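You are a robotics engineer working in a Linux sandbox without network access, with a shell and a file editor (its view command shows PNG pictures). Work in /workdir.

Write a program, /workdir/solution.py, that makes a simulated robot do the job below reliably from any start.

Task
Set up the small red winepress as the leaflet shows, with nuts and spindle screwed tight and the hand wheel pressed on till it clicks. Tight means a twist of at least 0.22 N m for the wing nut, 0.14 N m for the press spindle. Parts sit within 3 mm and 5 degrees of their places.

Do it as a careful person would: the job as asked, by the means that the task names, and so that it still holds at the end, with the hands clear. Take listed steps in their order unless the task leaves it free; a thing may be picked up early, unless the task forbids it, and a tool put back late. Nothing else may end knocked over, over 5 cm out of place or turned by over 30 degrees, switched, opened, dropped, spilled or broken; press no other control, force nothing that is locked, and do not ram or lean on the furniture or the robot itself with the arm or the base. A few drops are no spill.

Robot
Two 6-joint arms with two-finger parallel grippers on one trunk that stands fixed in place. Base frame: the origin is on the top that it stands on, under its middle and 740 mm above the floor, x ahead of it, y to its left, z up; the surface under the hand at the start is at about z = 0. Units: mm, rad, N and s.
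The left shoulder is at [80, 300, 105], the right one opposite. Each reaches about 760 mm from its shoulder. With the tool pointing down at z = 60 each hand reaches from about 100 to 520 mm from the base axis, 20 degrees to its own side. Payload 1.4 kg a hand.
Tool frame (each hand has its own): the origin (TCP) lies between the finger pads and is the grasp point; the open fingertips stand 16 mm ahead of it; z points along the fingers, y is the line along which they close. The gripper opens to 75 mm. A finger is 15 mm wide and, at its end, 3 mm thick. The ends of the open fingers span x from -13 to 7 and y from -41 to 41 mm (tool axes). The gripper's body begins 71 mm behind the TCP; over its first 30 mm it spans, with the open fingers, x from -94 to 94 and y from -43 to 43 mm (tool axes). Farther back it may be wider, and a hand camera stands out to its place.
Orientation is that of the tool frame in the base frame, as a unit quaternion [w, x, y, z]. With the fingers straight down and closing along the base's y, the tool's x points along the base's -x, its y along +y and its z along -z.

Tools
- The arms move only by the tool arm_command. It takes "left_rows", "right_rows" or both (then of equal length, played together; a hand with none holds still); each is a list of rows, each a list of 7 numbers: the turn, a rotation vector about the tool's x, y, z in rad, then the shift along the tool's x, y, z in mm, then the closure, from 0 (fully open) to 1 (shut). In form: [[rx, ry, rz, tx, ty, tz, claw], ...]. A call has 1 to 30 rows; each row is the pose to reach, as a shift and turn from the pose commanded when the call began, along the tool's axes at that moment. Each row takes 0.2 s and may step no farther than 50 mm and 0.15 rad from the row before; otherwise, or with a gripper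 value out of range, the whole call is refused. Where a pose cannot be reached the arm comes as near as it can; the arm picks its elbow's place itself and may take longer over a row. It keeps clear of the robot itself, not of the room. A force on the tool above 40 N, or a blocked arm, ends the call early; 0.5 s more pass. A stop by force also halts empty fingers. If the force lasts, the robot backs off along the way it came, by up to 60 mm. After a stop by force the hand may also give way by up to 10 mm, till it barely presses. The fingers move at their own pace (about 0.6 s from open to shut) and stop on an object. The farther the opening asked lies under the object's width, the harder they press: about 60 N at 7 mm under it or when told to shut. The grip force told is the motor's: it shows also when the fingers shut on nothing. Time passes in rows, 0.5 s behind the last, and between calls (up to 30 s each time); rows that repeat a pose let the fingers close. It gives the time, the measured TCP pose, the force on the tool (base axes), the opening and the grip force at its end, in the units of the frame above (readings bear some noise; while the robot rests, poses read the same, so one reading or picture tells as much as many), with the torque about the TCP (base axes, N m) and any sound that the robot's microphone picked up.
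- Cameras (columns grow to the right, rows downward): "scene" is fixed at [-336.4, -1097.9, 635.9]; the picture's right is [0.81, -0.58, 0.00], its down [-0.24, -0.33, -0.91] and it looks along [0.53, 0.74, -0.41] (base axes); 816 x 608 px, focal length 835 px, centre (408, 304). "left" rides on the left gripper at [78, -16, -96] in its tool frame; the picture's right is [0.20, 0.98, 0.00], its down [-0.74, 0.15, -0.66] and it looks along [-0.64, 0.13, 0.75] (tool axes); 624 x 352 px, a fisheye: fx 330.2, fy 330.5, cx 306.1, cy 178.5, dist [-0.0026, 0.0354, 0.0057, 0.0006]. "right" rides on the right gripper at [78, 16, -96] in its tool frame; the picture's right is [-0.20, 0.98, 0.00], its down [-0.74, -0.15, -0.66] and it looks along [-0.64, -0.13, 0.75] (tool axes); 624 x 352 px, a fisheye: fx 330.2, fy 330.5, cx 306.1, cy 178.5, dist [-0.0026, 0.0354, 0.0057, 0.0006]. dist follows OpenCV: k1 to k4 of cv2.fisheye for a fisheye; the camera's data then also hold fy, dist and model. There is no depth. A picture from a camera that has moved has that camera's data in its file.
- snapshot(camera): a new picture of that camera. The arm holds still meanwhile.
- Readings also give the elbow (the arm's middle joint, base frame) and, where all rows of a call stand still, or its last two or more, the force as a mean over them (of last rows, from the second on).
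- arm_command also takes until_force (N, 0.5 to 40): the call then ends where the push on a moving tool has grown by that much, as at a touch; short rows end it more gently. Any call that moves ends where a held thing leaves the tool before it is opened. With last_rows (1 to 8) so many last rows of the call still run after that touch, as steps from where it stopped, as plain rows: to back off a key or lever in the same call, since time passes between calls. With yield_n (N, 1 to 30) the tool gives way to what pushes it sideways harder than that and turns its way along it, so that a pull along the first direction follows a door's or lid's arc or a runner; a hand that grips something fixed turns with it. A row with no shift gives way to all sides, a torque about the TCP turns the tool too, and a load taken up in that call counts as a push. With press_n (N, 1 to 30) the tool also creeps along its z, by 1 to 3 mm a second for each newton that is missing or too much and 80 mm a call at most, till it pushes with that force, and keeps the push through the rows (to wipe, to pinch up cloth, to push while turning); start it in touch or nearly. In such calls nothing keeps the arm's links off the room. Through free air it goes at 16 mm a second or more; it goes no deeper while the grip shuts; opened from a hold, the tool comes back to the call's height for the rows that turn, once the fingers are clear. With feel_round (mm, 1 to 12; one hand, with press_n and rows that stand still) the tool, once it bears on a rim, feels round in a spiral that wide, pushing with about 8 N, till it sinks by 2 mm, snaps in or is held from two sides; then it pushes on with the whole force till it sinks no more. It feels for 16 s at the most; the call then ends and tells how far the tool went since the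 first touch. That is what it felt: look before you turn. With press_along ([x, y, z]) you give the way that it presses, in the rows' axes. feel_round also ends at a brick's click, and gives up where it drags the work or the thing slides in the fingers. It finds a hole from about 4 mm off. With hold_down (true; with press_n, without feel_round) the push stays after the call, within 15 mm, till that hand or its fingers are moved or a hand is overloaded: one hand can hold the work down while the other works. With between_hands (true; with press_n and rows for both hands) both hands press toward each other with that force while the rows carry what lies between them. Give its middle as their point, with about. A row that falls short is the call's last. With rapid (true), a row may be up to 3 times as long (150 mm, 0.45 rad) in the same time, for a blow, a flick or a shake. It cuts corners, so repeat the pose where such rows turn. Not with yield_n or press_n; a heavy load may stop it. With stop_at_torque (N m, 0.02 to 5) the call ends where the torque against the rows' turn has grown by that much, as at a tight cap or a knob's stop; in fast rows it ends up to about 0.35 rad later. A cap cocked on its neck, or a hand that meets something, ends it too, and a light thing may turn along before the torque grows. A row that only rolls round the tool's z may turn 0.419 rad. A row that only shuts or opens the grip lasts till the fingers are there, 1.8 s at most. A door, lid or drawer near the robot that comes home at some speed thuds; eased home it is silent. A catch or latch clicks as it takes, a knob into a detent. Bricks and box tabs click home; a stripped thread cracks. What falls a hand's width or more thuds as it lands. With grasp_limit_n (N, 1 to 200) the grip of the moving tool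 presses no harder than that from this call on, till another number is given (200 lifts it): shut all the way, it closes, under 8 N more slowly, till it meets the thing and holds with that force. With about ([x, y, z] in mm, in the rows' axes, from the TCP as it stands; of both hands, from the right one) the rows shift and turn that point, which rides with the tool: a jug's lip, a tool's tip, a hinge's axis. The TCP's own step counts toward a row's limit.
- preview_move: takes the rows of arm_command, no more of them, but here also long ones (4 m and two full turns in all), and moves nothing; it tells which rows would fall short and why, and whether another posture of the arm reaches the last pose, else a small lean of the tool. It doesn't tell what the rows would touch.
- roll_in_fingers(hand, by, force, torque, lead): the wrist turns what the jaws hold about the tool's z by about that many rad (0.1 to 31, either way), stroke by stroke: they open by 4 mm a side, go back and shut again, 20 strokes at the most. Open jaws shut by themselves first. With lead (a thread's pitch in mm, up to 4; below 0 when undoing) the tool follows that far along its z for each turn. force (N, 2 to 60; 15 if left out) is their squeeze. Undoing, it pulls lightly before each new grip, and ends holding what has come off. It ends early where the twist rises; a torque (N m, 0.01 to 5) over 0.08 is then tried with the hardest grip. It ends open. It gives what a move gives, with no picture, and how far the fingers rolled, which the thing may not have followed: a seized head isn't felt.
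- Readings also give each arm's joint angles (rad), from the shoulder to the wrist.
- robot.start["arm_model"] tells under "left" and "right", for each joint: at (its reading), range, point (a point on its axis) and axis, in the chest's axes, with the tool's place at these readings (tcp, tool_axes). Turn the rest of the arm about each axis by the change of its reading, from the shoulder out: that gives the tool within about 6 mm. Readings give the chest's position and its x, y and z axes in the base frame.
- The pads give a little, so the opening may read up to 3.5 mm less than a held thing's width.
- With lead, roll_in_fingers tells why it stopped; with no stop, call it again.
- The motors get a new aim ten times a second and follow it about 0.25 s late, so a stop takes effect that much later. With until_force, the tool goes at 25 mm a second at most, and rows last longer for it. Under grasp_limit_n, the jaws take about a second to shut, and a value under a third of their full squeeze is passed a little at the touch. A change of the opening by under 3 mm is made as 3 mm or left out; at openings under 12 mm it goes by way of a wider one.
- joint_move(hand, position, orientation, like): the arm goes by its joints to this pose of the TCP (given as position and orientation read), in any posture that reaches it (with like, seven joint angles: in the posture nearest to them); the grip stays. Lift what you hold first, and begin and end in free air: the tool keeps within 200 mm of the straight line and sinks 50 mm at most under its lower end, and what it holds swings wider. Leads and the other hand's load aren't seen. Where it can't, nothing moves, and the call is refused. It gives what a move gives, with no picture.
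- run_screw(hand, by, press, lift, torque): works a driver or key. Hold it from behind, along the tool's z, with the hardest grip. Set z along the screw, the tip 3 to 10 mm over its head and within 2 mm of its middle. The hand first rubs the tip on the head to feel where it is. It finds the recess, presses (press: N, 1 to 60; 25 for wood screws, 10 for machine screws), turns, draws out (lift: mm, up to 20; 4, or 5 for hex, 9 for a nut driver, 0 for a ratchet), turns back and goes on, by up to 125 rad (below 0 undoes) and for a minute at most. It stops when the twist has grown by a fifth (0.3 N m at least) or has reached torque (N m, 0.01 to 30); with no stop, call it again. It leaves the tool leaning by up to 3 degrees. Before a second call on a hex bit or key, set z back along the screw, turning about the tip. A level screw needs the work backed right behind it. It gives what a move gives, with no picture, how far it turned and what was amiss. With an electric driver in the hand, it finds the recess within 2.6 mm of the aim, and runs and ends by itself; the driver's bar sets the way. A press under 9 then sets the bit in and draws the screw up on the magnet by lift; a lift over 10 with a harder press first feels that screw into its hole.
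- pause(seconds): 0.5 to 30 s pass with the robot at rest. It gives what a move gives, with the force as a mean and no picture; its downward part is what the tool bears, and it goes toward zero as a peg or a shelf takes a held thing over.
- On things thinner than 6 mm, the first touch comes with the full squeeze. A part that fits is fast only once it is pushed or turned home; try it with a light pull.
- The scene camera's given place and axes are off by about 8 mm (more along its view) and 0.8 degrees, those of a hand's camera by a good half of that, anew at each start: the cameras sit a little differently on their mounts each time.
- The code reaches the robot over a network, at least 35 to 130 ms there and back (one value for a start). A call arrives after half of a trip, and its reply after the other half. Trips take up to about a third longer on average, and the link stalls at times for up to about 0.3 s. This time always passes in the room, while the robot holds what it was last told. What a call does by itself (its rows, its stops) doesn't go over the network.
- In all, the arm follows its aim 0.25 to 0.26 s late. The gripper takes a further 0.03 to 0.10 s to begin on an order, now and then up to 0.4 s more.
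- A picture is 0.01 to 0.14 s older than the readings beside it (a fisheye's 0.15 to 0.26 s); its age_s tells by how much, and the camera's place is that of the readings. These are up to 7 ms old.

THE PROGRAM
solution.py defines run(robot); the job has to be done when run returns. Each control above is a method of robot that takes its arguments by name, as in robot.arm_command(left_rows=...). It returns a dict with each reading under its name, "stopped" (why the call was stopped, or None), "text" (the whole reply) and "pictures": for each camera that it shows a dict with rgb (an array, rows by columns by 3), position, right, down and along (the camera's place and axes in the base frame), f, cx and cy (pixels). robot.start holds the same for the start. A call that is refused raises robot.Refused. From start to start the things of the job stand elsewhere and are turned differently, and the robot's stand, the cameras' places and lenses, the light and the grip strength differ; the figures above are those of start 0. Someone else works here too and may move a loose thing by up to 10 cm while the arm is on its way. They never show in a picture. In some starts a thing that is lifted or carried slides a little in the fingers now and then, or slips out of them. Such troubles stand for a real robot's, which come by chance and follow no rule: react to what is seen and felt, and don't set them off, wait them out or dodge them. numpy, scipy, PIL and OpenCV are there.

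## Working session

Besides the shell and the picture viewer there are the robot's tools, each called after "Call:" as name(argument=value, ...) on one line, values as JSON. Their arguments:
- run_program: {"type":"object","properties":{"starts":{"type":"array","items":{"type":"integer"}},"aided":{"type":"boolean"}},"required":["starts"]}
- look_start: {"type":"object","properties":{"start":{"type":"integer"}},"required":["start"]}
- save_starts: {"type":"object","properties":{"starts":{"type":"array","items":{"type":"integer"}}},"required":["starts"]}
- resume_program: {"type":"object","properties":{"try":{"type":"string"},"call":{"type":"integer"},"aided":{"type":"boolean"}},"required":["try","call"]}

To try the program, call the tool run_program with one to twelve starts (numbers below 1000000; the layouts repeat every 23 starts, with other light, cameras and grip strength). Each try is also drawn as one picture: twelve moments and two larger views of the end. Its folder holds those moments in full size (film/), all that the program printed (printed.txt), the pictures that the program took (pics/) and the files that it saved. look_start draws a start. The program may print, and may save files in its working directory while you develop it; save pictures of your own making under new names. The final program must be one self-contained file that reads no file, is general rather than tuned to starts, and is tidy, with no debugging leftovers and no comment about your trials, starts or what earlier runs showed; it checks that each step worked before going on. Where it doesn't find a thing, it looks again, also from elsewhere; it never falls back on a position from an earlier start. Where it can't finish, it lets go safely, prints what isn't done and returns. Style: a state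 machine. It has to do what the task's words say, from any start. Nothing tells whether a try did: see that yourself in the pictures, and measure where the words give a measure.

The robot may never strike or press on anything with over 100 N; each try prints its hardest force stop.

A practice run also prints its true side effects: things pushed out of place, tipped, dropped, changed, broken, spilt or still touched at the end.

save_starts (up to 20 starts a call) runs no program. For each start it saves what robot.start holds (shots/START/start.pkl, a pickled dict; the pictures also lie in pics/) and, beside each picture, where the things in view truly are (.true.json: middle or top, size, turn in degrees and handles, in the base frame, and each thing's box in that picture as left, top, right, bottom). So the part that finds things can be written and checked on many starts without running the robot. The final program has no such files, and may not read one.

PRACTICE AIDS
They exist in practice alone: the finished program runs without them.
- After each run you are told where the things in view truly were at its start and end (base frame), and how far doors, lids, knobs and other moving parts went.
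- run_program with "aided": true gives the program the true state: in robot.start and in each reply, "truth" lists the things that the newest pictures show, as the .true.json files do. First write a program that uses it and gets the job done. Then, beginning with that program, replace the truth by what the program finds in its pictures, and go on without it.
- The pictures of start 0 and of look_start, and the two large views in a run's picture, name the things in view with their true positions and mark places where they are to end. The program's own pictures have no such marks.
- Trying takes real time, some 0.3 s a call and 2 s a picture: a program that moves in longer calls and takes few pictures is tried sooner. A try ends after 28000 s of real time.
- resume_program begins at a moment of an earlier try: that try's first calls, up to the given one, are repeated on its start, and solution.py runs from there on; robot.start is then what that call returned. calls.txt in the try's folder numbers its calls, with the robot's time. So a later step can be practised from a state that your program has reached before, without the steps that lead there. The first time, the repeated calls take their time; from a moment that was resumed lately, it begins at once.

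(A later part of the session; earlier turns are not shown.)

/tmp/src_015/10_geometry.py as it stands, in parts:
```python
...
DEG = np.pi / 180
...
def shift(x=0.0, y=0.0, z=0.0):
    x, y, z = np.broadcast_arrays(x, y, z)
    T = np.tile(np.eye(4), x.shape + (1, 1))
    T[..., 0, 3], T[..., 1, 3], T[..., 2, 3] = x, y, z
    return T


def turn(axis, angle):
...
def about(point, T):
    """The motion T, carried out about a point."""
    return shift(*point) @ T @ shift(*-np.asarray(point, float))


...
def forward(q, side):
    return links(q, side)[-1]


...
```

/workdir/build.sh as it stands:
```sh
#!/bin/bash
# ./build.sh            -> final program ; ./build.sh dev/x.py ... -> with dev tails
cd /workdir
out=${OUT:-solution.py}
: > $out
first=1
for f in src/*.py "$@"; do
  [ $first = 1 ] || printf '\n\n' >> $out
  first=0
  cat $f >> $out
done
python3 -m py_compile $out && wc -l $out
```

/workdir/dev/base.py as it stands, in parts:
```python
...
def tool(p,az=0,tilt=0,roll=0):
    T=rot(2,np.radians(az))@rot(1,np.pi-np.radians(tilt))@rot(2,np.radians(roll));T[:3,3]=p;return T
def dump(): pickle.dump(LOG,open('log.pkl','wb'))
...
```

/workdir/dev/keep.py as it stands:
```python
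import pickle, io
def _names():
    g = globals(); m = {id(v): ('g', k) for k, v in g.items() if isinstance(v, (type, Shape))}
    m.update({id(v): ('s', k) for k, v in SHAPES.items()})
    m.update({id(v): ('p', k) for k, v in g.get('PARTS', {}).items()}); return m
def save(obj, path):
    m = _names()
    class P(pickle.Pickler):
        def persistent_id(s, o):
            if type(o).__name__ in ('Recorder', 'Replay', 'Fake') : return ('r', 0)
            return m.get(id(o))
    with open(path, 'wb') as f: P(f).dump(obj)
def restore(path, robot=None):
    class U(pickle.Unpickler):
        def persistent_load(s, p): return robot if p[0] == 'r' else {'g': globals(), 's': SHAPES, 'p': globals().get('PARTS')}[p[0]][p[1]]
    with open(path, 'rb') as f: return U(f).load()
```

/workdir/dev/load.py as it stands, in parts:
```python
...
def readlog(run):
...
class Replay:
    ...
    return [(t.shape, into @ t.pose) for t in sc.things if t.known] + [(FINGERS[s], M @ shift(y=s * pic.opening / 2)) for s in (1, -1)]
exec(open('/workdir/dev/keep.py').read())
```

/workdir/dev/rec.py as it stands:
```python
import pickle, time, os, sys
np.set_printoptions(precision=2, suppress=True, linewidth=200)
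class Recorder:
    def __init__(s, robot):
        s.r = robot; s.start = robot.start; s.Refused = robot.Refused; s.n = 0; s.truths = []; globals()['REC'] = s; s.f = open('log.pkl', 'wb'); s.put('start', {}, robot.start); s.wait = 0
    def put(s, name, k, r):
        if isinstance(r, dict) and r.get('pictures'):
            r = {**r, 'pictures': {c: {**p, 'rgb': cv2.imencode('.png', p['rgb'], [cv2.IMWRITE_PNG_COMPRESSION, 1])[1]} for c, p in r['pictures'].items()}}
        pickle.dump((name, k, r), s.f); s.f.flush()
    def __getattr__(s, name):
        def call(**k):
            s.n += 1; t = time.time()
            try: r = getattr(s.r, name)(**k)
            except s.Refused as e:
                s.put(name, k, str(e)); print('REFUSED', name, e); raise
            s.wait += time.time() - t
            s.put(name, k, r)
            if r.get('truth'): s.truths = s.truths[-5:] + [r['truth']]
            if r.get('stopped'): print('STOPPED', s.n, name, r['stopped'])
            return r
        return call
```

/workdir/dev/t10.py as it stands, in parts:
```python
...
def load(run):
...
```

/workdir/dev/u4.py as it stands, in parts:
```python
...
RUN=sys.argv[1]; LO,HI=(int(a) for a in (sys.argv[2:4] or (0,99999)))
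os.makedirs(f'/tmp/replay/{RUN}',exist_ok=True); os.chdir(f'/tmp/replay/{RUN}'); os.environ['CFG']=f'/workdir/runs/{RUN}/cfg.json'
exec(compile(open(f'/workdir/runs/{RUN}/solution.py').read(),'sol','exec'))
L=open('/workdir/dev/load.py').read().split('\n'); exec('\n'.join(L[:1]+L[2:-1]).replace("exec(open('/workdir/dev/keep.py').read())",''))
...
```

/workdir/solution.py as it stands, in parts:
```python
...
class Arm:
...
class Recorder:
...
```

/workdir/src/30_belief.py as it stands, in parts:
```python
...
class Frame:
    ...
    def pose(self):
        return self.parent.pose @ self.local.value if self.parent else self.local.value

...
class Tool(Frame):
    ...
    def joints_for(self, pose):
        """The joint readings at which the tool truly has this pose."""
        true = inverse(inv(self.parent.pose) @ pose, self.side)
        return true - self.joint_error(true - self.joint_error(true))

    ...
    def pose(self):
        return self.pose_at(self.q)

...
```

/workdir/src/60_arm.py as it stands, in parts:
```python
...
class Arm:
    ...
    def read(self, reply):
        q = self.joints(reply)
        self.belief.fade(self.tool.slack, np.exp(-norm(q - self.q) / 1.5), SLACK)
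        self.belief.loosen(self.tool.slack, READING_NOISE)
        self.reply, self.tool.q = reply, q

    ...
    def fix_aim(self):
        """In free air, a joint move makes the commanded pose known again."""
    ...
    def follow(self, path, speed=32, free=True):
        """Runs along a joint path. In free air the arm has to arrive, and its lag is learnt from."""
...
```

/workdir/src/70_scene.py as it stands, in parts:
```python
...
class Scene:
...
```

```bash
cd /workdir && cat > dev/lined.py <<'E'
import sys,re,numpy as np
np.set_printoptions(precision=2,suppress=True,linewidth=200)
for run in sys.argv[1:]:
    E=[];N=[];last=0
    for l in open(f'/workdir/runs/{run}/dev.txt'):
        n=int(l.split(']')[0][1:])
        if 'examine' in l: last=n
        if 'lined' in l:
            a,b=[np.array(x.replace('|','').split(),float) for x in re.findall(r'\(([^)]*)\)',l)[:2]]; E.append(a-b); N.append(n-last)
    E=np.array(E); r=np.hypot(E[:,0],E[:,1]); print(run,len(E),'xy pct',np.percentile(r,[25,50,75,90,100]),'z',E[:,2].std().round(2),'lean',np.hypot(E[:,3],E[:,4]).mean().round(2),'moves',np.bincount(N)[1:])
E
python3 dev/lined.py 015_start21 015_start0 015_start2 015_start6; cat > dev/w10.py <<'E'
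exec(open('/workdir/dev/load.py').read())
L=[r for n,(name,k,r) in enumerate(readlog('015_start21')) if 756<=n<=764 and not r.pop('pictures',0)]
for r in L: print(r['t'],np.array(r['right_position']),(np.array(r['right_joint angles'])/DEG)[[0,1,3,4,5,6]])
E
python3 dev/w10.py
```

```text
015_start21 55 xy pct [0.28 0.54 1.26 1.64 4.27] z 1.13 lean 0.21 moves [11  8 36]
015_start0 10 xy pct [0.42 0.78 1.38 1.86 4.17] z 2.26 lean 0.25 moves [ 0  0 10]
015_start2 29 xy pct [ 0.71  1.32  2.05  3.54 11.88] z 4.7 lean 0.55 moves [ 1  5 23]
015_start6 3 xy pct [0.86 1.61 1.68 1.72 1.75] z 0.68 lean 0.48 moves [1 0 2]
1572.1 [ 350.8 -250.8  223.7] [ 7.68 -1.78 83.59 76.32 85.77 -3.09]
1573.7 [ 350.8 -251.4  227.5] [ 7.62 -1.49 82.51 77.01 85.77 -3.09]
1579.0 [ 352.  -252.2  228.4] [  6.7    0.    80.5   79.18  80.5  -18.79]
1584.2 [ 353.2 -252.2  227.9] [  6.07   2.18  78.09  82.91  75.8  -34.78]
1589.4 [ 353.9 -252.3  227. ] [  5.79   4.41  75.69  86.97  72.59 -48.82]
1591.9 [ 354.  -251.3  225.4] [  5.9    4.53  75.8   86.97  72.42 -49.27]
1593.5 [ 354.4 -251.5  224.4] [  5.79   4.53  76.09  86.69  72.42 -49.39]
1595.1 [ 351.5 -250.2  224.6] [  6.02   4.01  76.6   86.8   72.31 -49.22]
```

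```bash
cd /workdir && export OMP_NUM_THREADS=1 OPENBLAS_NUM_THREADS=1 && echo '{}' > runs/015_start21/cfg.json && cp runs/015_start21/cfg.json runs/015_start0/ && cat > dev/moves.py <<'E'
# replays a run with its own program and dumps every send: moves.py RUN
import sys,os,pickle,glob,types,numpy as np,cv2
RUN=sys.argv[1]
os.makedirs(f'/tmp/replay/{RUN}',exist_ok=True); os.chdir(f'/tmp/replay/{RUN}'); os.environ['CFG']=f'/workdir/runs/{RUN}/cfg.json'
exec(compile(open(f'/workdir/runs/{RUN}/solution.py').read(),'sol','exec'))
L=open('/workdir/dev/load.py').read().split('\n'); exec('\n'.join(L[:1]+L[2:-1]).replace("exec(open('/workdir/dev/keep.py').read())",''))
overlay=lambda *a:None; Recorder.put=lambda s,name,k,r:setattr(s,'last',0); OUT=[]; _s=Arm.send; _l=Arm.lead_for
def lead_for(s,rows,*a,**k): s.want=rows; return _l(s,rows,*a,**k)
def send(s,aims,**o):
    q,a,kn=s.q,s.aim,s.aim_known; f=sys._getframe(1); who=[]
    while f and len(who)<4: who.append(f.f_code.co_name); f=f.f_back
    try: _s(s,aims,**o)
    finally: OUT.append(dict(n=REC.n,side=s.side,q0=q,a0=a,aims=np.array(aims),q1=s.q,known=kn and s.aim_known,who=who,want=getattr(s,'want',None),held=s.held and s.held.kind)); s.want=None
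Arm.send=send; Arm.lead_for=lead_for
try: run(Replay(RUN))
except Replay.End as x: print('end',x)
pickle.dump(OUT,open(f'/workdir/v/{RUN}.moves','wb'))
E
(python3 dev/moves.py 015_start21 >/dev/null & python3 dev/moves.py 015_start0 > /dev/null; wait); python3 - <<'E'
import pickle,numpy as np
np.set_printoptions(precision=2,suppress=True,linewidth=200,formatter={'float':lambda x:f'{x:5.2f}'})
M=pickle.load(open('/workdir/v/015_start21.moves','rb'))
for m in M:
    if 760<=m['n']<=764 or 727<=m['n']<=731 or 146<=m['n']<=156:
        d=57.296; print(m['n'],m['who'][2][:6],'want',(m['want'][-1]-m['q0'])*d if m['want'] is not None else '', 'got',(m['q1']-m['q0'])*d,'lag',(m['aims'][-1]-m['q1'])*d,len(m['aims']))
E
```

```text
146 g want  got [-0.11  0.11  0.11  0.00 -0.17 -0.11] lag [ 0.17 -0.24 -0.12 -0.11  0.08  0.17] 2
147 g want  got [ 0.11 -0.11  0.00  0.00  0.11  0.11] lag [ 0.06 -0.12 -0.12 -0.11 -0.03  0.06] 2
148 take want [-0.07  0.16 -6.61  6.47 -0.03 -0.07] got [-0.17  0.11 -5.84  6.02 -0.11 -0.11] lag [-0.05  0.82 -1.27  0.90 -0.25 -0.16] 9
150 travel want [-37.71 -22.23 17.04  9.71 27.09 41.26] got [-37.64 -22.00 17.02  9.91 26.99 41.54] lag [ 0.21 -0.96  0.43 -0.76  0.56  0.08] 21
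152 line_u want [-0.45 -0.96  1.67 -0.83 -0.32 -0.66] got [-0.40 -0.74  1.32 -0.52 -0.40 -0.40] lag [-0.22 -1.01  0.74 -0.96 -0.53 -0.56] 6
154 settle want [-0.18 -0.78  0.98 -0.95  0.34 -0.40] got [-0.17 -0.69  0.80 -0.80  0.40 -0.34] lag [-0.20 -0.94  0.63 -0.88  0.45 -0.45] 6
155 try_se want [ 0.04 -9.56 14.54 -13.10 -0.25  0.18] got [ 0.00 -9.80 14.67 -14.38 -0.92  0.74] lag [-0.14 -0.30  0.61  1.06 -0.07 -0.31] 20
156 insert want  got [ 0.00 -0.11  0.00 -0.11 -0.17  0.00] lag [ 0.03 -0.04 -0.09 -0.09  0.12 -0.07] 2
727 line_u want [ 1.35 -0.79  1.04 -2.17  1.58  2.60] got [ 0.97 -0.69  0.80 -1.83  1.43  1.72] lag [ 0.52 -1.12  0.90 -1.07  0.64  1.16] 6
729 settle want [ 0.55 -0.51  0.54 -1.27  0.43  2.27] got [ 0.40 -0.52  0.40 -0.86  0.52  1.60] lag [ 0.40 -1.04  0.86 -1.23  0.45  1.17] 6
730 settle want [ 0.15  0.01  0.15 -0.41 -0.08  0.66] got [ 0.11 -0.17  0.46 -0.80  0.00  0.52] lag [ 0.32 -0.83  0.43 -0.52 -0.11  0.79] 5
731 settle want [ 0.03  0.18 -0.31  0.39 -0.08  0.13] got [ 0.11  0.29 -0.06  0.52 -0.23  0.17] lag [ 0.21  0.02 -0.81  0.29 -0.40  0.64] 5
760 line_u want [-1.49  5.72 -6.16  9.64 -13.07 -45.76] got [-1.83  5.90 -6.82  9.97 -13.18 -45.72] lag [ 0.23  0.01 -0.28  0.43 -0.28 -0.14] 70
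762 settle want [ 0.08  0.01  0.50 -0.19 -0.23 -0.44] got [ 0.11  0.11  0.11  0.00 -0.17 -0.46] lag [ 0.23  0.05  0.94 -0.77 -0.43 -0.09] 6
763 settle want [-0.03 -0.10  0.39 -0.19 -0.06  0.02] got [-0.11  0.00  0.29 -0.29  0.00 -0.11] lag [ 0.25 -0.80  0.74 -0.53 -0.44  0.13] 5
764 settle want [ 0.09 -0.10  0.10  0.10 -0.06  0.14] got [ 0.23 -0.52  0.52  0.11 -0.11  0.17] lag [ 0.31 -0.78  0.25  0.16 -0.33  0.62] 5
```

```bash
cd /workdir && export OMP_NUM_THREADS=1 OPENBLAS_NUM_THREADS=1 && cat > dev/w11.py <<'E'
exec(open('/workdir/dev/load.py').read())
R=[];Q=[]
for n,(name,k,r) in enumerate(readlog('015_start21')):
    if isinstance(r,dict) and 'right_position' in r:
        for h,s in (('left',1),('right',-1)):
            q=np.array(r[h+'_joint angles'],float)[[0,1,3,4,5,6]]; q=(q-[0,0,0,0,np.pi/2,0])*[-s,1,1,1,-s,-s]
            if h=='left' and 140<n<330: Q.append(np.r_[q/DEG,r[h+'_position']])
            R.append(forward(q,s)[:3,3]-r[h+'_position'])
    if n>400: break
R=np.array(R);print('fk-pos',R[::2].mean(0),R[::2].std(0),R[1::2].std(0)); print('parked sd',np.array(Q).std(0)*100)
for run in ('015_start21','015_start0'):
  M=[m for m in pickle.load(open(f'/workdir/v/{run}.moves','rb')) if m['want'] is not None and m['known'] and m['who'][0]=='follow' and m['who'][2] not in('insert','set_down')]
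  W=np.array([m['want'][-1]-m['want'][max(-5,-len(m['want']))] if len(m['want'])>6 else m['want'][-1]-m['q0'] for m in M])/DEG; LAG=np.array([m['aims'][-1]-m['q1'] for m in M])/DEG; ERR=np.array([m['q1']-m['want'][-1] for m in M])/DEG
  for j in range(5):
    print(run[4:],j,' | '.join(f'{lo}: n{k.sum()} lag {np.mean(LAG[k,j]*np.sign(W[k,j])):.2f} err {np.mean(ERR[k,j]*np.sign(W[k,j])):.2f}±{np.std(ERR[k,j]*np.sign(W[k,j])):.2f}' for lo,hi in((0,.15),(.15,.4),(.4,1),(1,3),(3,99)) for k in [(np.abs(W[:,j])>=lo)&(np.abs(W[:,j])<hi)] if k.any()))
E
python3 dev/w11.py
```

```text
fk-pos [-0.    0.12  0.07] [0.12 0.14 0.2 ] [0.22 0.25 0.31]
parked sd [ 0.    0.    0.    2.73  4.58  0.   17.81  4.03 10.22]
start21 0 0: n223 lag 0.07 err 0.04±0.10 | 0.15: n47 lag 0.30 err -0.06±0.14 | 0.4: n53 lag 0.16 err -0.01±0.13 | 1: n49 lag 0.21 err -0.07±0.17 | 3: n39 lag 0.20 err -0.02±0.18
start21 1 0: n117 lag 0.47 err 0.01±0.16 | 0.15: n83 lag 0.81 err -0.02±0.31 | 0.4: n100 lag 0.61 err -0.02±0.21 | 1: n76 lag 0.39 err -0.02±0.23 | 3: n35 lag 0.51 err -0.07±0.30
start21 2 0: n58 lag 0.19 err 0.13±0.28 | 0.15: n62 lag 0.58 err 0.05±0.26 | 0.4: n106 lag 0.59 err -0.01±0.32 | 1: n123 lag 0.58 err -0.04±0.41 | 3: n62 lag 0.50 err -0.03±0.35
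start21 3 0: n76 lag 0.25 err 0.07±0.22 | 0.15: n55 lag 0.50 err 0.11±0.20 | 0.4: n101 lag 0.66 err -0.03±0.30 | 1: n132 lag 0.65 err -0.06±0.33 | 3: n47 lag 0.71 err -0.10±0.30
start21 4 0: n195 lag 0.27 err 0.02±0.13 | 0.15: n101 lag 0.52 err -0.01±0.19 | 0.4: n48 lag 0.54 err -0.02±0.20 | 1: n36 lag 0.50 err -0.04±0.25 | 3: n31 lag 0.52 err -0.03±0.16
start0 0 0: n52 lag 0.13 err 0.01±0.13 | 0.15: n14 lag 0.30 err -0.08±0.12 | 0.4: n8 lag 0.16 err 0.08±0.16 | 1: n17 lag 0.31 err -0.10±0.15 | 3: n18 lag 0.15 err 0.07±0.31
start0 1 0: n32 lag 0.45 err 0.01±0.24 | 0.15: n17 lag 0.71 err 0.06±0.24 | 0.4: n24 lag 0.70 err -0.09±0.30 | 1: n21 lag 0.56 err 0.02±0.35 | 3: n15 lag 0.64 err -0.07±0.49
start0 2 0: n17 lag 0.16 err 0.14±0.36 | 0.15: n18 lag 0.45 err 0.25±0.33 | 0.4: n24 lag 0.57 err 0.03±0.32 | 1: n29 lag 0.70 err -0.18±0.45 | 3: n21 lag 0.74 err -0.22±0.86
start0 3 0: n13 lag 0.25 err 0.21±0.26 | 0.15: n26 lag 0.56 err 0.05±0.27 | 0.4: n24 lag 0.68 err -0.18±0.32 | 1: n30 lag 0.59 err -0.10±0.30 | 3: n16 lag 0.81 err -0.32±0.50
start0 4 0: n52 lag 0.31 err 0.02±0.16 | 0.15: n20 lag 0.52 err -0.01±0.20 | 0.4: n17 lag 0.56 err -0.04±0.19 | 1: n16 lag 0.63 err -0.15±0.22 | 3: n4 lag 0.63 err -0.18±0.15
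```

```bash
cd /workdir && cat > dev/e21.py <<'E'
def run(robot):
    robot = Recorder(robot); sc = Scene(robot); out = []; rng = np.random.default_rng(1)
    arm = sc.arms[1]; arm.fix_aim()
    part = np.linspace(0, 1, 9)[1:]
    lean = turn(2, arm.q[0]) @ turn(1, -0.55 * part) @ turn(2, -arm.q[0])
    lift = shift(z=(290 - arm.pose[2, 3]) * part) @ about(arm.pose[:3, 3], lean) @ arm.pose
    arm.follow(arm.tool.joints_for(lift), free=False)
    q0 = np.array([6, -4, 76, 72, 40, -20]) * DEG
    arm.follow(np.linspace(arm.q, q0, 20), free=False)
    def go(tag, aims, d=None):
        arm.send(np.array(aims)); out.append((tag, arm.aim - q0, arm.q - q0, d)); pickle.dump(out, open('e21.pkl', 'wb'))
    a = arm.aim
    for k in list(range(1, 13)) + list(range(11, -8, -1)): go('stair', [a + k * 0.2 * DEG])
    go('creep', np.linspace(arm.aim, q0 + 2 * DEG, 5)[1:])
    for k in range(3): go('creep', [arm.aim] * (1, 5, 15)[k])
    for tag in ('slow', 'step', 'dither1', 'dither2', 'dither3', 'buzz'):
        for k in range(12):
            d = rng.choice([-1, 1], 6); t = q0 + rng.uniform(-.5, .5, 6) * DEG; back = t - d * 2.2 * DEG
            if tag == 'slow': rows = [back] * 3 + [t - d * x * DEG for x in (1.6, 1.1, .7, .4, .15, 0, 0)]
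            if tag == 'step': rows = [back] * 4 + [t] * 2
            if tag == 'dither1': rows = [t + d * (-1) ** i * x * DEG for i, x in enumerate(np.linspace(2.2, 0, 14))]
            if tag == 'dither2': rows = [t + d * (-1) ** (i // 2) * x * DEG for i, x in enumerate(np.linspace(1.5, 0, 20))]
            if tag == 'dither3': rows = [t + d * (-1) ** i * x * DEG for i, x in enumerate(np.linspace(1.6, 0.4, 26))] + [t]
            if tag == 'buzz': rows = [t + d * (-1) ** i * x * DEG for i, x in enumerate([1.3] * 10)] + [t]
            go(tag, rows, d)
E
./build.sh dev/rec.py dev/e21.py
```

```text
2460 solution.py
```

Call:
run_program(starts=[21,2,6], aided=true)

```text
start 21: the program ran to its end; ended at 314 s after 114 calls; force stops 0; side effects: none; picture: runs/017_start21/film.png
truly, at the start (base frame, mm): juice beaker middle [498.0, -231.0, 20.0], turned 143.0 degrees; stave ring middle [136.0, -51.0, 11.0], turned 178.0 degrees; oak stave middle [255.0, 282.0, 51.0], turned -92.0 degrees; oak stave middle [253.0, 239.0, 51.0], turned -92.0 degrees; oak stave middle [252.0, 197.0, 51.0], turned -92.0 degrees; oak stave middle [250.0, 154.0, 51.0], turned -92.0 degrees; oak stave middle [313.0, 280.0, 51.0], turned -92.0 degrees; oak stave middle [311.0, 237.0, 51.0], turned -92.0 degrees; oak stave middle [310.0, 194.0, 51.0], turned -92.0 degrees; oak stave middle [308.0, 151.0, 51.0], turned -92.0 degrees; basket hoop middle [555.0, 162.0, 9.0], turned -123.0 degrees; pomace parcel middle [174.0, -362.0, 18.0], turned -114.0 degrees; oak plunger middle [369.0, -359.0, 33.0], turned -126.0 degrees; press yoke middle [412.0, 12.0, 7.0], turned -170.0 degrees; wing nut middle [468.0, -562.0, 9.0], turned -7.0 degrees; wing nut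 middle [209.0, -458.0, 9.0], turned -30.0 degrees
truly, at the end (base frame, mm): juice beaker middle [498.0, -231.0, 20.0], turned 143.0 degrees; stave ring middle [136.0, -51.0, 11.0], turned 178.0 degrees; oak stave middle [255.0, 282.0, 51.0], turned -92.0 degrees; oak stave middle [253.0, 239.0, 51.0], turned -92.0 degrees; oak stave middle [252.0, 197.0, 51.0], turned -92.0 degrees; oak stave middle [250.0, 154.0, 51.0], turned -92.0 degrees; oak stave middle [313.0, 280.0, 51.0], turned -92.0 degrees; oak stave middle [311.0, 237.0, 51.0], turned -92.0 degrees; oak stave middle [310.0, 194.0, 51.0], turned -92.0 degrees; oak stave middle [308.0, 151.0, 51.0], turned -92.0 degrees; basket hoop middle [555.0, 162.0, 9.0], turned -123.0 degrees; pomace parcel middle [174.0, -362.0, 18.0], turned -114.0 degrees; oak plunger middle [369.0, -359.0, 33.0], turned -126.0 degrees; press yoke middle [412.0, 12.0, 7.0], turned -170.0 degrees; wing nut middle [468.0, -562.0, 9.0], turned -7.0 degrees; wing nut middle [209.0, -458.0, 9.0], turned -30.0 degrees

start 2: the program ran to its end; ended at 310 s after 114 calls; force stops 0; side effects: none; picture: runs/017_start2/film.png
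truly, at the start (base frame, mm): juice beaker middle [490.0, 313.0, 20.0], turned -6.0 degrees; stave ring middle [395.0, 537.0, 11.0], turned -90.0 degrees; oak stave middle [214.0, 676.0, 51.0], turned -93.0 degrees; oak stave middle [211.0, 633.0, 51.0], turned -93.0 degrees; oak stave middle [209.0, 590.0, 51.0], turned -93.0 degrees; oak stave middle [207.0, 547.0, 51.0], turned -93.0 degrees; oak stave middle [272.0, 673.0, 51.0], turned -93.0 degrees; oak stave middle [269.0, 630.0, 51.0], turned -93.0 degrees; oak stave middle [267.0, 587.0, 51.0], turned -93.0 degrees; oak stave middle [265.0, 544.0, 51.0], turned -93.0 degrees; basket hoop middle [632.0, 621.0, 9.0], turned 3.0 degrees; pomace parcel middle [579.0, -34.0, 18.0], turned 17.0 degrees; oak plunger middle [493.0, 121.0, 33.0], turned 167.0 degrees; press yoke middle [354.0, 420.0, 7.0], turned 16.0 degrees; wing nut middle [478.0, -177.0, 9.0], turned -36.0 degrees; wing nut middle [258.0, 33.0, 9.0], turned -124.0 degrees
truly, at the end (base frame, mm): juice beaker middle [490.0, 313.0, 20.0], turned -6.0 degrees; stave ring middle [395.0, 537.0, 11.0], turned -90.0 degrees; oak stave middle [214.0, 676.0, 51.0], turned -93.0 degrees; oak stave middle [211.0, 633.0, 51.0], turned -93.0 degrees; oak stave middle [209.0, 590.0, 51.0], turned -93.0 degrees; oak stave middle [207.0, 547.0, 51.0], turned -93.0 degrees; oak stave middle [272.0, 673.0, 51.0], turned -93.0 degrees; oak stave middle [269.0, 630.0, 51.0], turned -93.0 degrees; oak stave middle [267.0, 587.0, 51.0], turned -93.0 degrees; oak stave middle [265.0, 544.0, 51.0], turned -93.0 degrees; basket hoop middle [632.0, 621.0, 9.0], turned 3.0 degrees; pomace parcel middle [579.0, -34.0, 18.0], turned 17.0 degrees; oak plunger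 middle [493.0, 121.0, 33.0], turned 167.0 degrees; press yoke middle [354.0, 420.0, 7.0], turned 16.0 degrees; wing nut middle [478.0, -177.0, 9.0], turned -36.0 degrees; wing nut middle [258.0, 33.0, 9.0], turned -124.0 degrees

start 6: the program ran to its end; ended at 309 s after 114 calls; force stops 0; side effects: none; picture: runs/017_start6/film.png
truly, at the start (base frame, mm): juice beaker middle [478.0, -249.0, 20.0], turned 90.0 degrees; stave ring middle [562.0, 134.0, 11.0], turned -96.0 degrees; oak stave middle [225.0, 268.0, 51.0], turned -91.0 degrees; oak stave middle [225.0, 225.0, 51.0], turned -91.0 degrees; oak stave middle [224.0, 182.0, 51.0], turned -91.0 degrees; oak stave middle [224.0, 139.0, 51.0], turned -91.0 degrees; oak stave middle [283.0, 267.0, 51.0], turned -91.0 degrees; oak stave middle [283.0, 224.0, 51.0], turned -91.0 degrees; oak stave middle [282.0, 181.0, 51.0], turned -91.0 degrees; oak stave middle [282.0, 138.0, 51.0], turned -91.0 degrees; basket hoop middle [410.0, 184.0, 9.0], turned 179.0 degrees; pomace parcel middle [164.0, -254.0, 18.0], turned 5.0 degrees; oak plunger middle [413.0, -365.0, 33.0], turned -80.0 degrees; press yoke middle [313.0, 44.0, 7.0], turned -180.0 degrees; wing nut middle [121.0, -400.0, 9.0], turned -130.0 degrees; wing nut middle [255.0, -535.0, 9.0], turned 85.0 degrees
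truly, at the end (base frame, mm): juice beaker middle [478.0, -249.0, 20.0], turned 90.0 degrees; stave ring middle [562.0, 134.0, 11.0], turned -96.0 degrees; oak stave middle [225.0, 268.0, 51.0], turned -91.0 degrees; oak stave middle [225.0, 225.0, 51.0], turned -91.0 degrees; oak stave middle [224.0, 182.0, 51.0], turned -91.0 degrees; oak stave middle [224.0, 139.0, 51.0], turned -91.0 degrees; oak stave middle [283.0, 267.0, 51.0], turned -91.0 degrees; oak stave middle [283.0, 224.0, 51.0], turned -91.0 degrees; oak stave middle [282.0, 181.0, 51.0], turned -91.0 degrees; oak stave middle [282.0, 138.0, 51.0], turned -91.0 degrees; basket hoop middle [410.0, 184.0, 9.0], turned 179.0 degrees; pomace parcel middle [164.0, -254.0, 18.0], turned 5.0 degrees; oak plunger middle [413.0, -365.0, 33.0], turned -80.0 degrees; press yoke middle [313.0, 44.0, 7.0], turned -180.0 degrees; wing nut middle [121.0, -400.0, 9.0], turned -130.0 degrees; wing nut middle [255.0, -535.0, 9.0], turned 85.0 degrees
```

```bash
cd /workdir && cat > dev/w12.py <<'E'
import pickle,numpy as np,sys
np.set_printoptions(linewidth=200,formatter={'float':lambda x:f'{x:5.2f}'})
for i,run in enumerate(sys.argv[1:]):
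    o=pickle.load(open(f'/workdir/runs/{run}/e21.pkl','rb')); D=57.296; print(run)
    if i==0:
        S=np.array([(a-q)*D for t,a,q,d in o if t in('stair','creep')])
        for j in range(5): print(j,' '.join(f'{x:.1f}' for x in S[:,j]))
    for tag in dict.fromkeys(t for t,*_ in o):
        if tag in('stair','creep'): continue
        L=np.array([(a-q)*D for t,a,q,d in o if t==tag]); d=np.array([d for t,a,q,d in o if t==tag]); r=[]
        for j in range(6):
            A=np.c_[np.ones(len(L)),d[:,j]]; c=np.linalg.lstsq(A,L[:,j],rcond=None)[0]; r.append(f'{c[0]:5.2f} {c[1]:5.2f} ±{(L[:,j]-A@c).std():.2f}')
        print(f'{tag:8}',' | '.join(r))
E
python3 dev/w12.py 017_start21 017_start2 017_start6
```

```text
017_start21
0 0.4 0.2 0.3 0.3 0.2 0.3 0.3 0.2 0.3 0.4 0.3 0.2 -0.0 0.0 -0.1 -0.3 -0.2 -0.3 -0.3 -0.3 -0.4 -0.2 -0.3 -0.3 -0.3 -0.4 -0.1 -0.3 -0.3 -0.3 -0.4 0.3 0.2 0.2 0.2
1 0.6 0.5 0.5 0.7 0.6 0.7 0.1 0.3 0.3 0.5 0.3 0.3 0.1 -0.1 -0.3 -0.5 -0.7 -0.7 -0.9 -0.4 -0.6 -0.8 -0.7 -0.5 -0.7 -0.7 -0.9 -0.9 -0.3 -0.5 -0.6 0.3 0.3 0.3 0.3
2 -0.3 -0.1 0.0 -0.2 0.0 0.2 0.4 0.3 0.5 0.4 0.1 0.3 0.0 -0.2 -0.3 -0.1 -0.2 -0.2 -0.2 -0.2 -0.4 0.0 -0.2 -0.2 -0.4 -0.6 -0.4 -0.4 -0.4 -0.4 -0.5 0.3 0.1 0.1 0.1
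3 -0.4 -0.2 0.0 0.2 0.4 0.6 0.1 0.2 0.1 0.3 0.1 0.3 0.1 -0.1 -0.3 -0.5 -0.7 -0.3 -0.5 -0.1 -0.3 -0.5 -0.5 -0.4 -0.5 -0.7 -0.8 -0.8 -0.2 -0.4 -0.4 0.3 0.3 0.3 0.3
4 0.9 0.5 0.6 0.7 0.5 0.5 0.5 0.4 0.6 0.7 0.7 0.5 0.3 0.1 -0.1 -0.3 -0.4 -0.6 -0.5 -0.5 -0.7 -0.4 -0.6 -0.5 -0.7 -0.8 -0.3 -0.5 -0.5 -0.5 -0.7 0.6 0.6 0.6 0.6
slow     -0.06  0.19 ±0.08 | -0.17  0.46 ±0.11 | -0.06  0.40 ±0.14 | -0.01  0.45 ±0.19 |  0.00  0.59 ±0.15 |  0.00  0.33 ±0.14
step     -0.02  0.20 ±0.13 | -0.10  0.71 ±0.15 | -0.02  0.52 ±0.20 | -0.06  0.51 ±0.14 | -0.02  0.54 ±0.19 | -0.04  0.36 ±0.17
dither1  -0.05 -0.04 ±0.05 | -0.26  0.01 ±0.10 |  0.08 -0.04 ±0.18 | -0.12 -0.05 ±0.18 |  0.04  0.01 ±0.08 | -0.11  0.01 ±0.12
dither2   0.01  0.02 ±0.08 | -0.19  0.01 ±0.07 | -0.02  0.02 ±0.09 | -0.11  0.02 ±0.13 |  0.01 -0.05 ±0.12 | -0.11 -0.08 ±0.12
dither3   0.04  0.02 ±0.10 | -0.12  0.02 ±0.10 | -0.01 -0.03 ±0.09 | -0.02 -0.02 ±0.13 |  0.06 -0.01 ±0.11 | -0.04  0.03 ±0.11
buzz     -0.06  0.24 ±0.09 | -0.14  0.21 ±0.20 |  0.04  0.11 ±0.22 | -0.14  0.24 ±0.25 | -0.05  0.21 ±0.12 | -0.10  0.28 ±0.14
017_start2
slow      0.05  0.13 ±0.07 | -0.03  0.46 ±0.21 | -0.14  0.39 ±0.33 |  0.07  0.59 ±0.23 |  0.10  0.50 ±0.16 |  0.12  0.18 ±0.13
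step      0.32  0.08 ±0.21 | -0.01  0.59 ±0.34 | -0.48  0.35 ±0.46 |  0.40  0.59 ±0.44 |  0.12  0.50 ±0.20 |  0.20  0.22 ±0.27
dither1   0.01 -0.07 ±0.14 | -0.12  0.02 ±0.22 | -0.02  0.21 ±0.27 | -0.06  0.09 ±0.20 |  0.02  0.01 ±0.10 | -0.00 -0.08 ±0.24
dither2   0.07 -0.05 ±0.13 | -0.05  0.00 ±0.11 | -0.13 -0.09 ±0.19 |  0.07  0.05 ±0.22 |  0.07  0.07 ±0.10 |  0.06 -0.16 ±0.20
dither3   0.06  0.10 ±0.12 | -0.01  0.03 ±0.16 | -0.03 -0.06 ±0.27 | -0.08  0.03 ±0.19 |  0.07  0.09 ±0.10 |  0.04  0.01 ±0.09
buzz     -0.09  0.16 ±0.22 | -0.03  0.25 ±0.21 | -0.19  0.35 ±0.31 | -0.03  0.23 ±0.34 | -0.05  0.21 ±0.17 | -0.16  0.25 ±0.26
017_start6
slow      0.01  0.21 ±0.12 | -0.17  0.49 ±0.27 | -0.01  0.54 ±0.24 | -0.08  0.43 ±0.22 |  0.02  0.63 ±0.10 |  0.05  0.41 ±0.20
step      0.04  0.17 ±0.18 | -0.18  0.47 ±0.26 |  0.07  0.64 ±0.49 | -0.13  0.29 ±0.37 |  0.02  0.55 ±0.20 | -0.09  0.34 ±0.28
dither1   0.06  0.02 ±0.15 | -0.00  0.03 ±0.30 | -0.25  0.10 ±0.34 |  0.07 -0.01 ±0.21 |  0.07 -0.06 ±0.10 |  0.04  0.07 ±0.15
dither2   0.03  0.05 ±0.08 | -0.14  0.04 ±0.15 | -0.06 -0.01 ±0.19 | -0.06 -0.03 ±0.17 |  0.05 -0.02 ±0.06 | -0.02 -0.03 ±0.14
dither3   0.05  0.05 ±0.18 | -0.09 -0.03 ±0.12 | -0.22  0.04 ±0.22 | -0.00  0.07 ±0.22 |  0.07  0.01 ±0.15 |  0.09  0.01 ±0.18
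buzz      0.01  0.21 ±0.39 |  0.02  0.18 ±0.33 | -0.25  0.11 ±0.45 |  0.06  0.11 ±0.40 |  0.03  0.23 ±0.26 |  0.03  0.12 ±0.35
```

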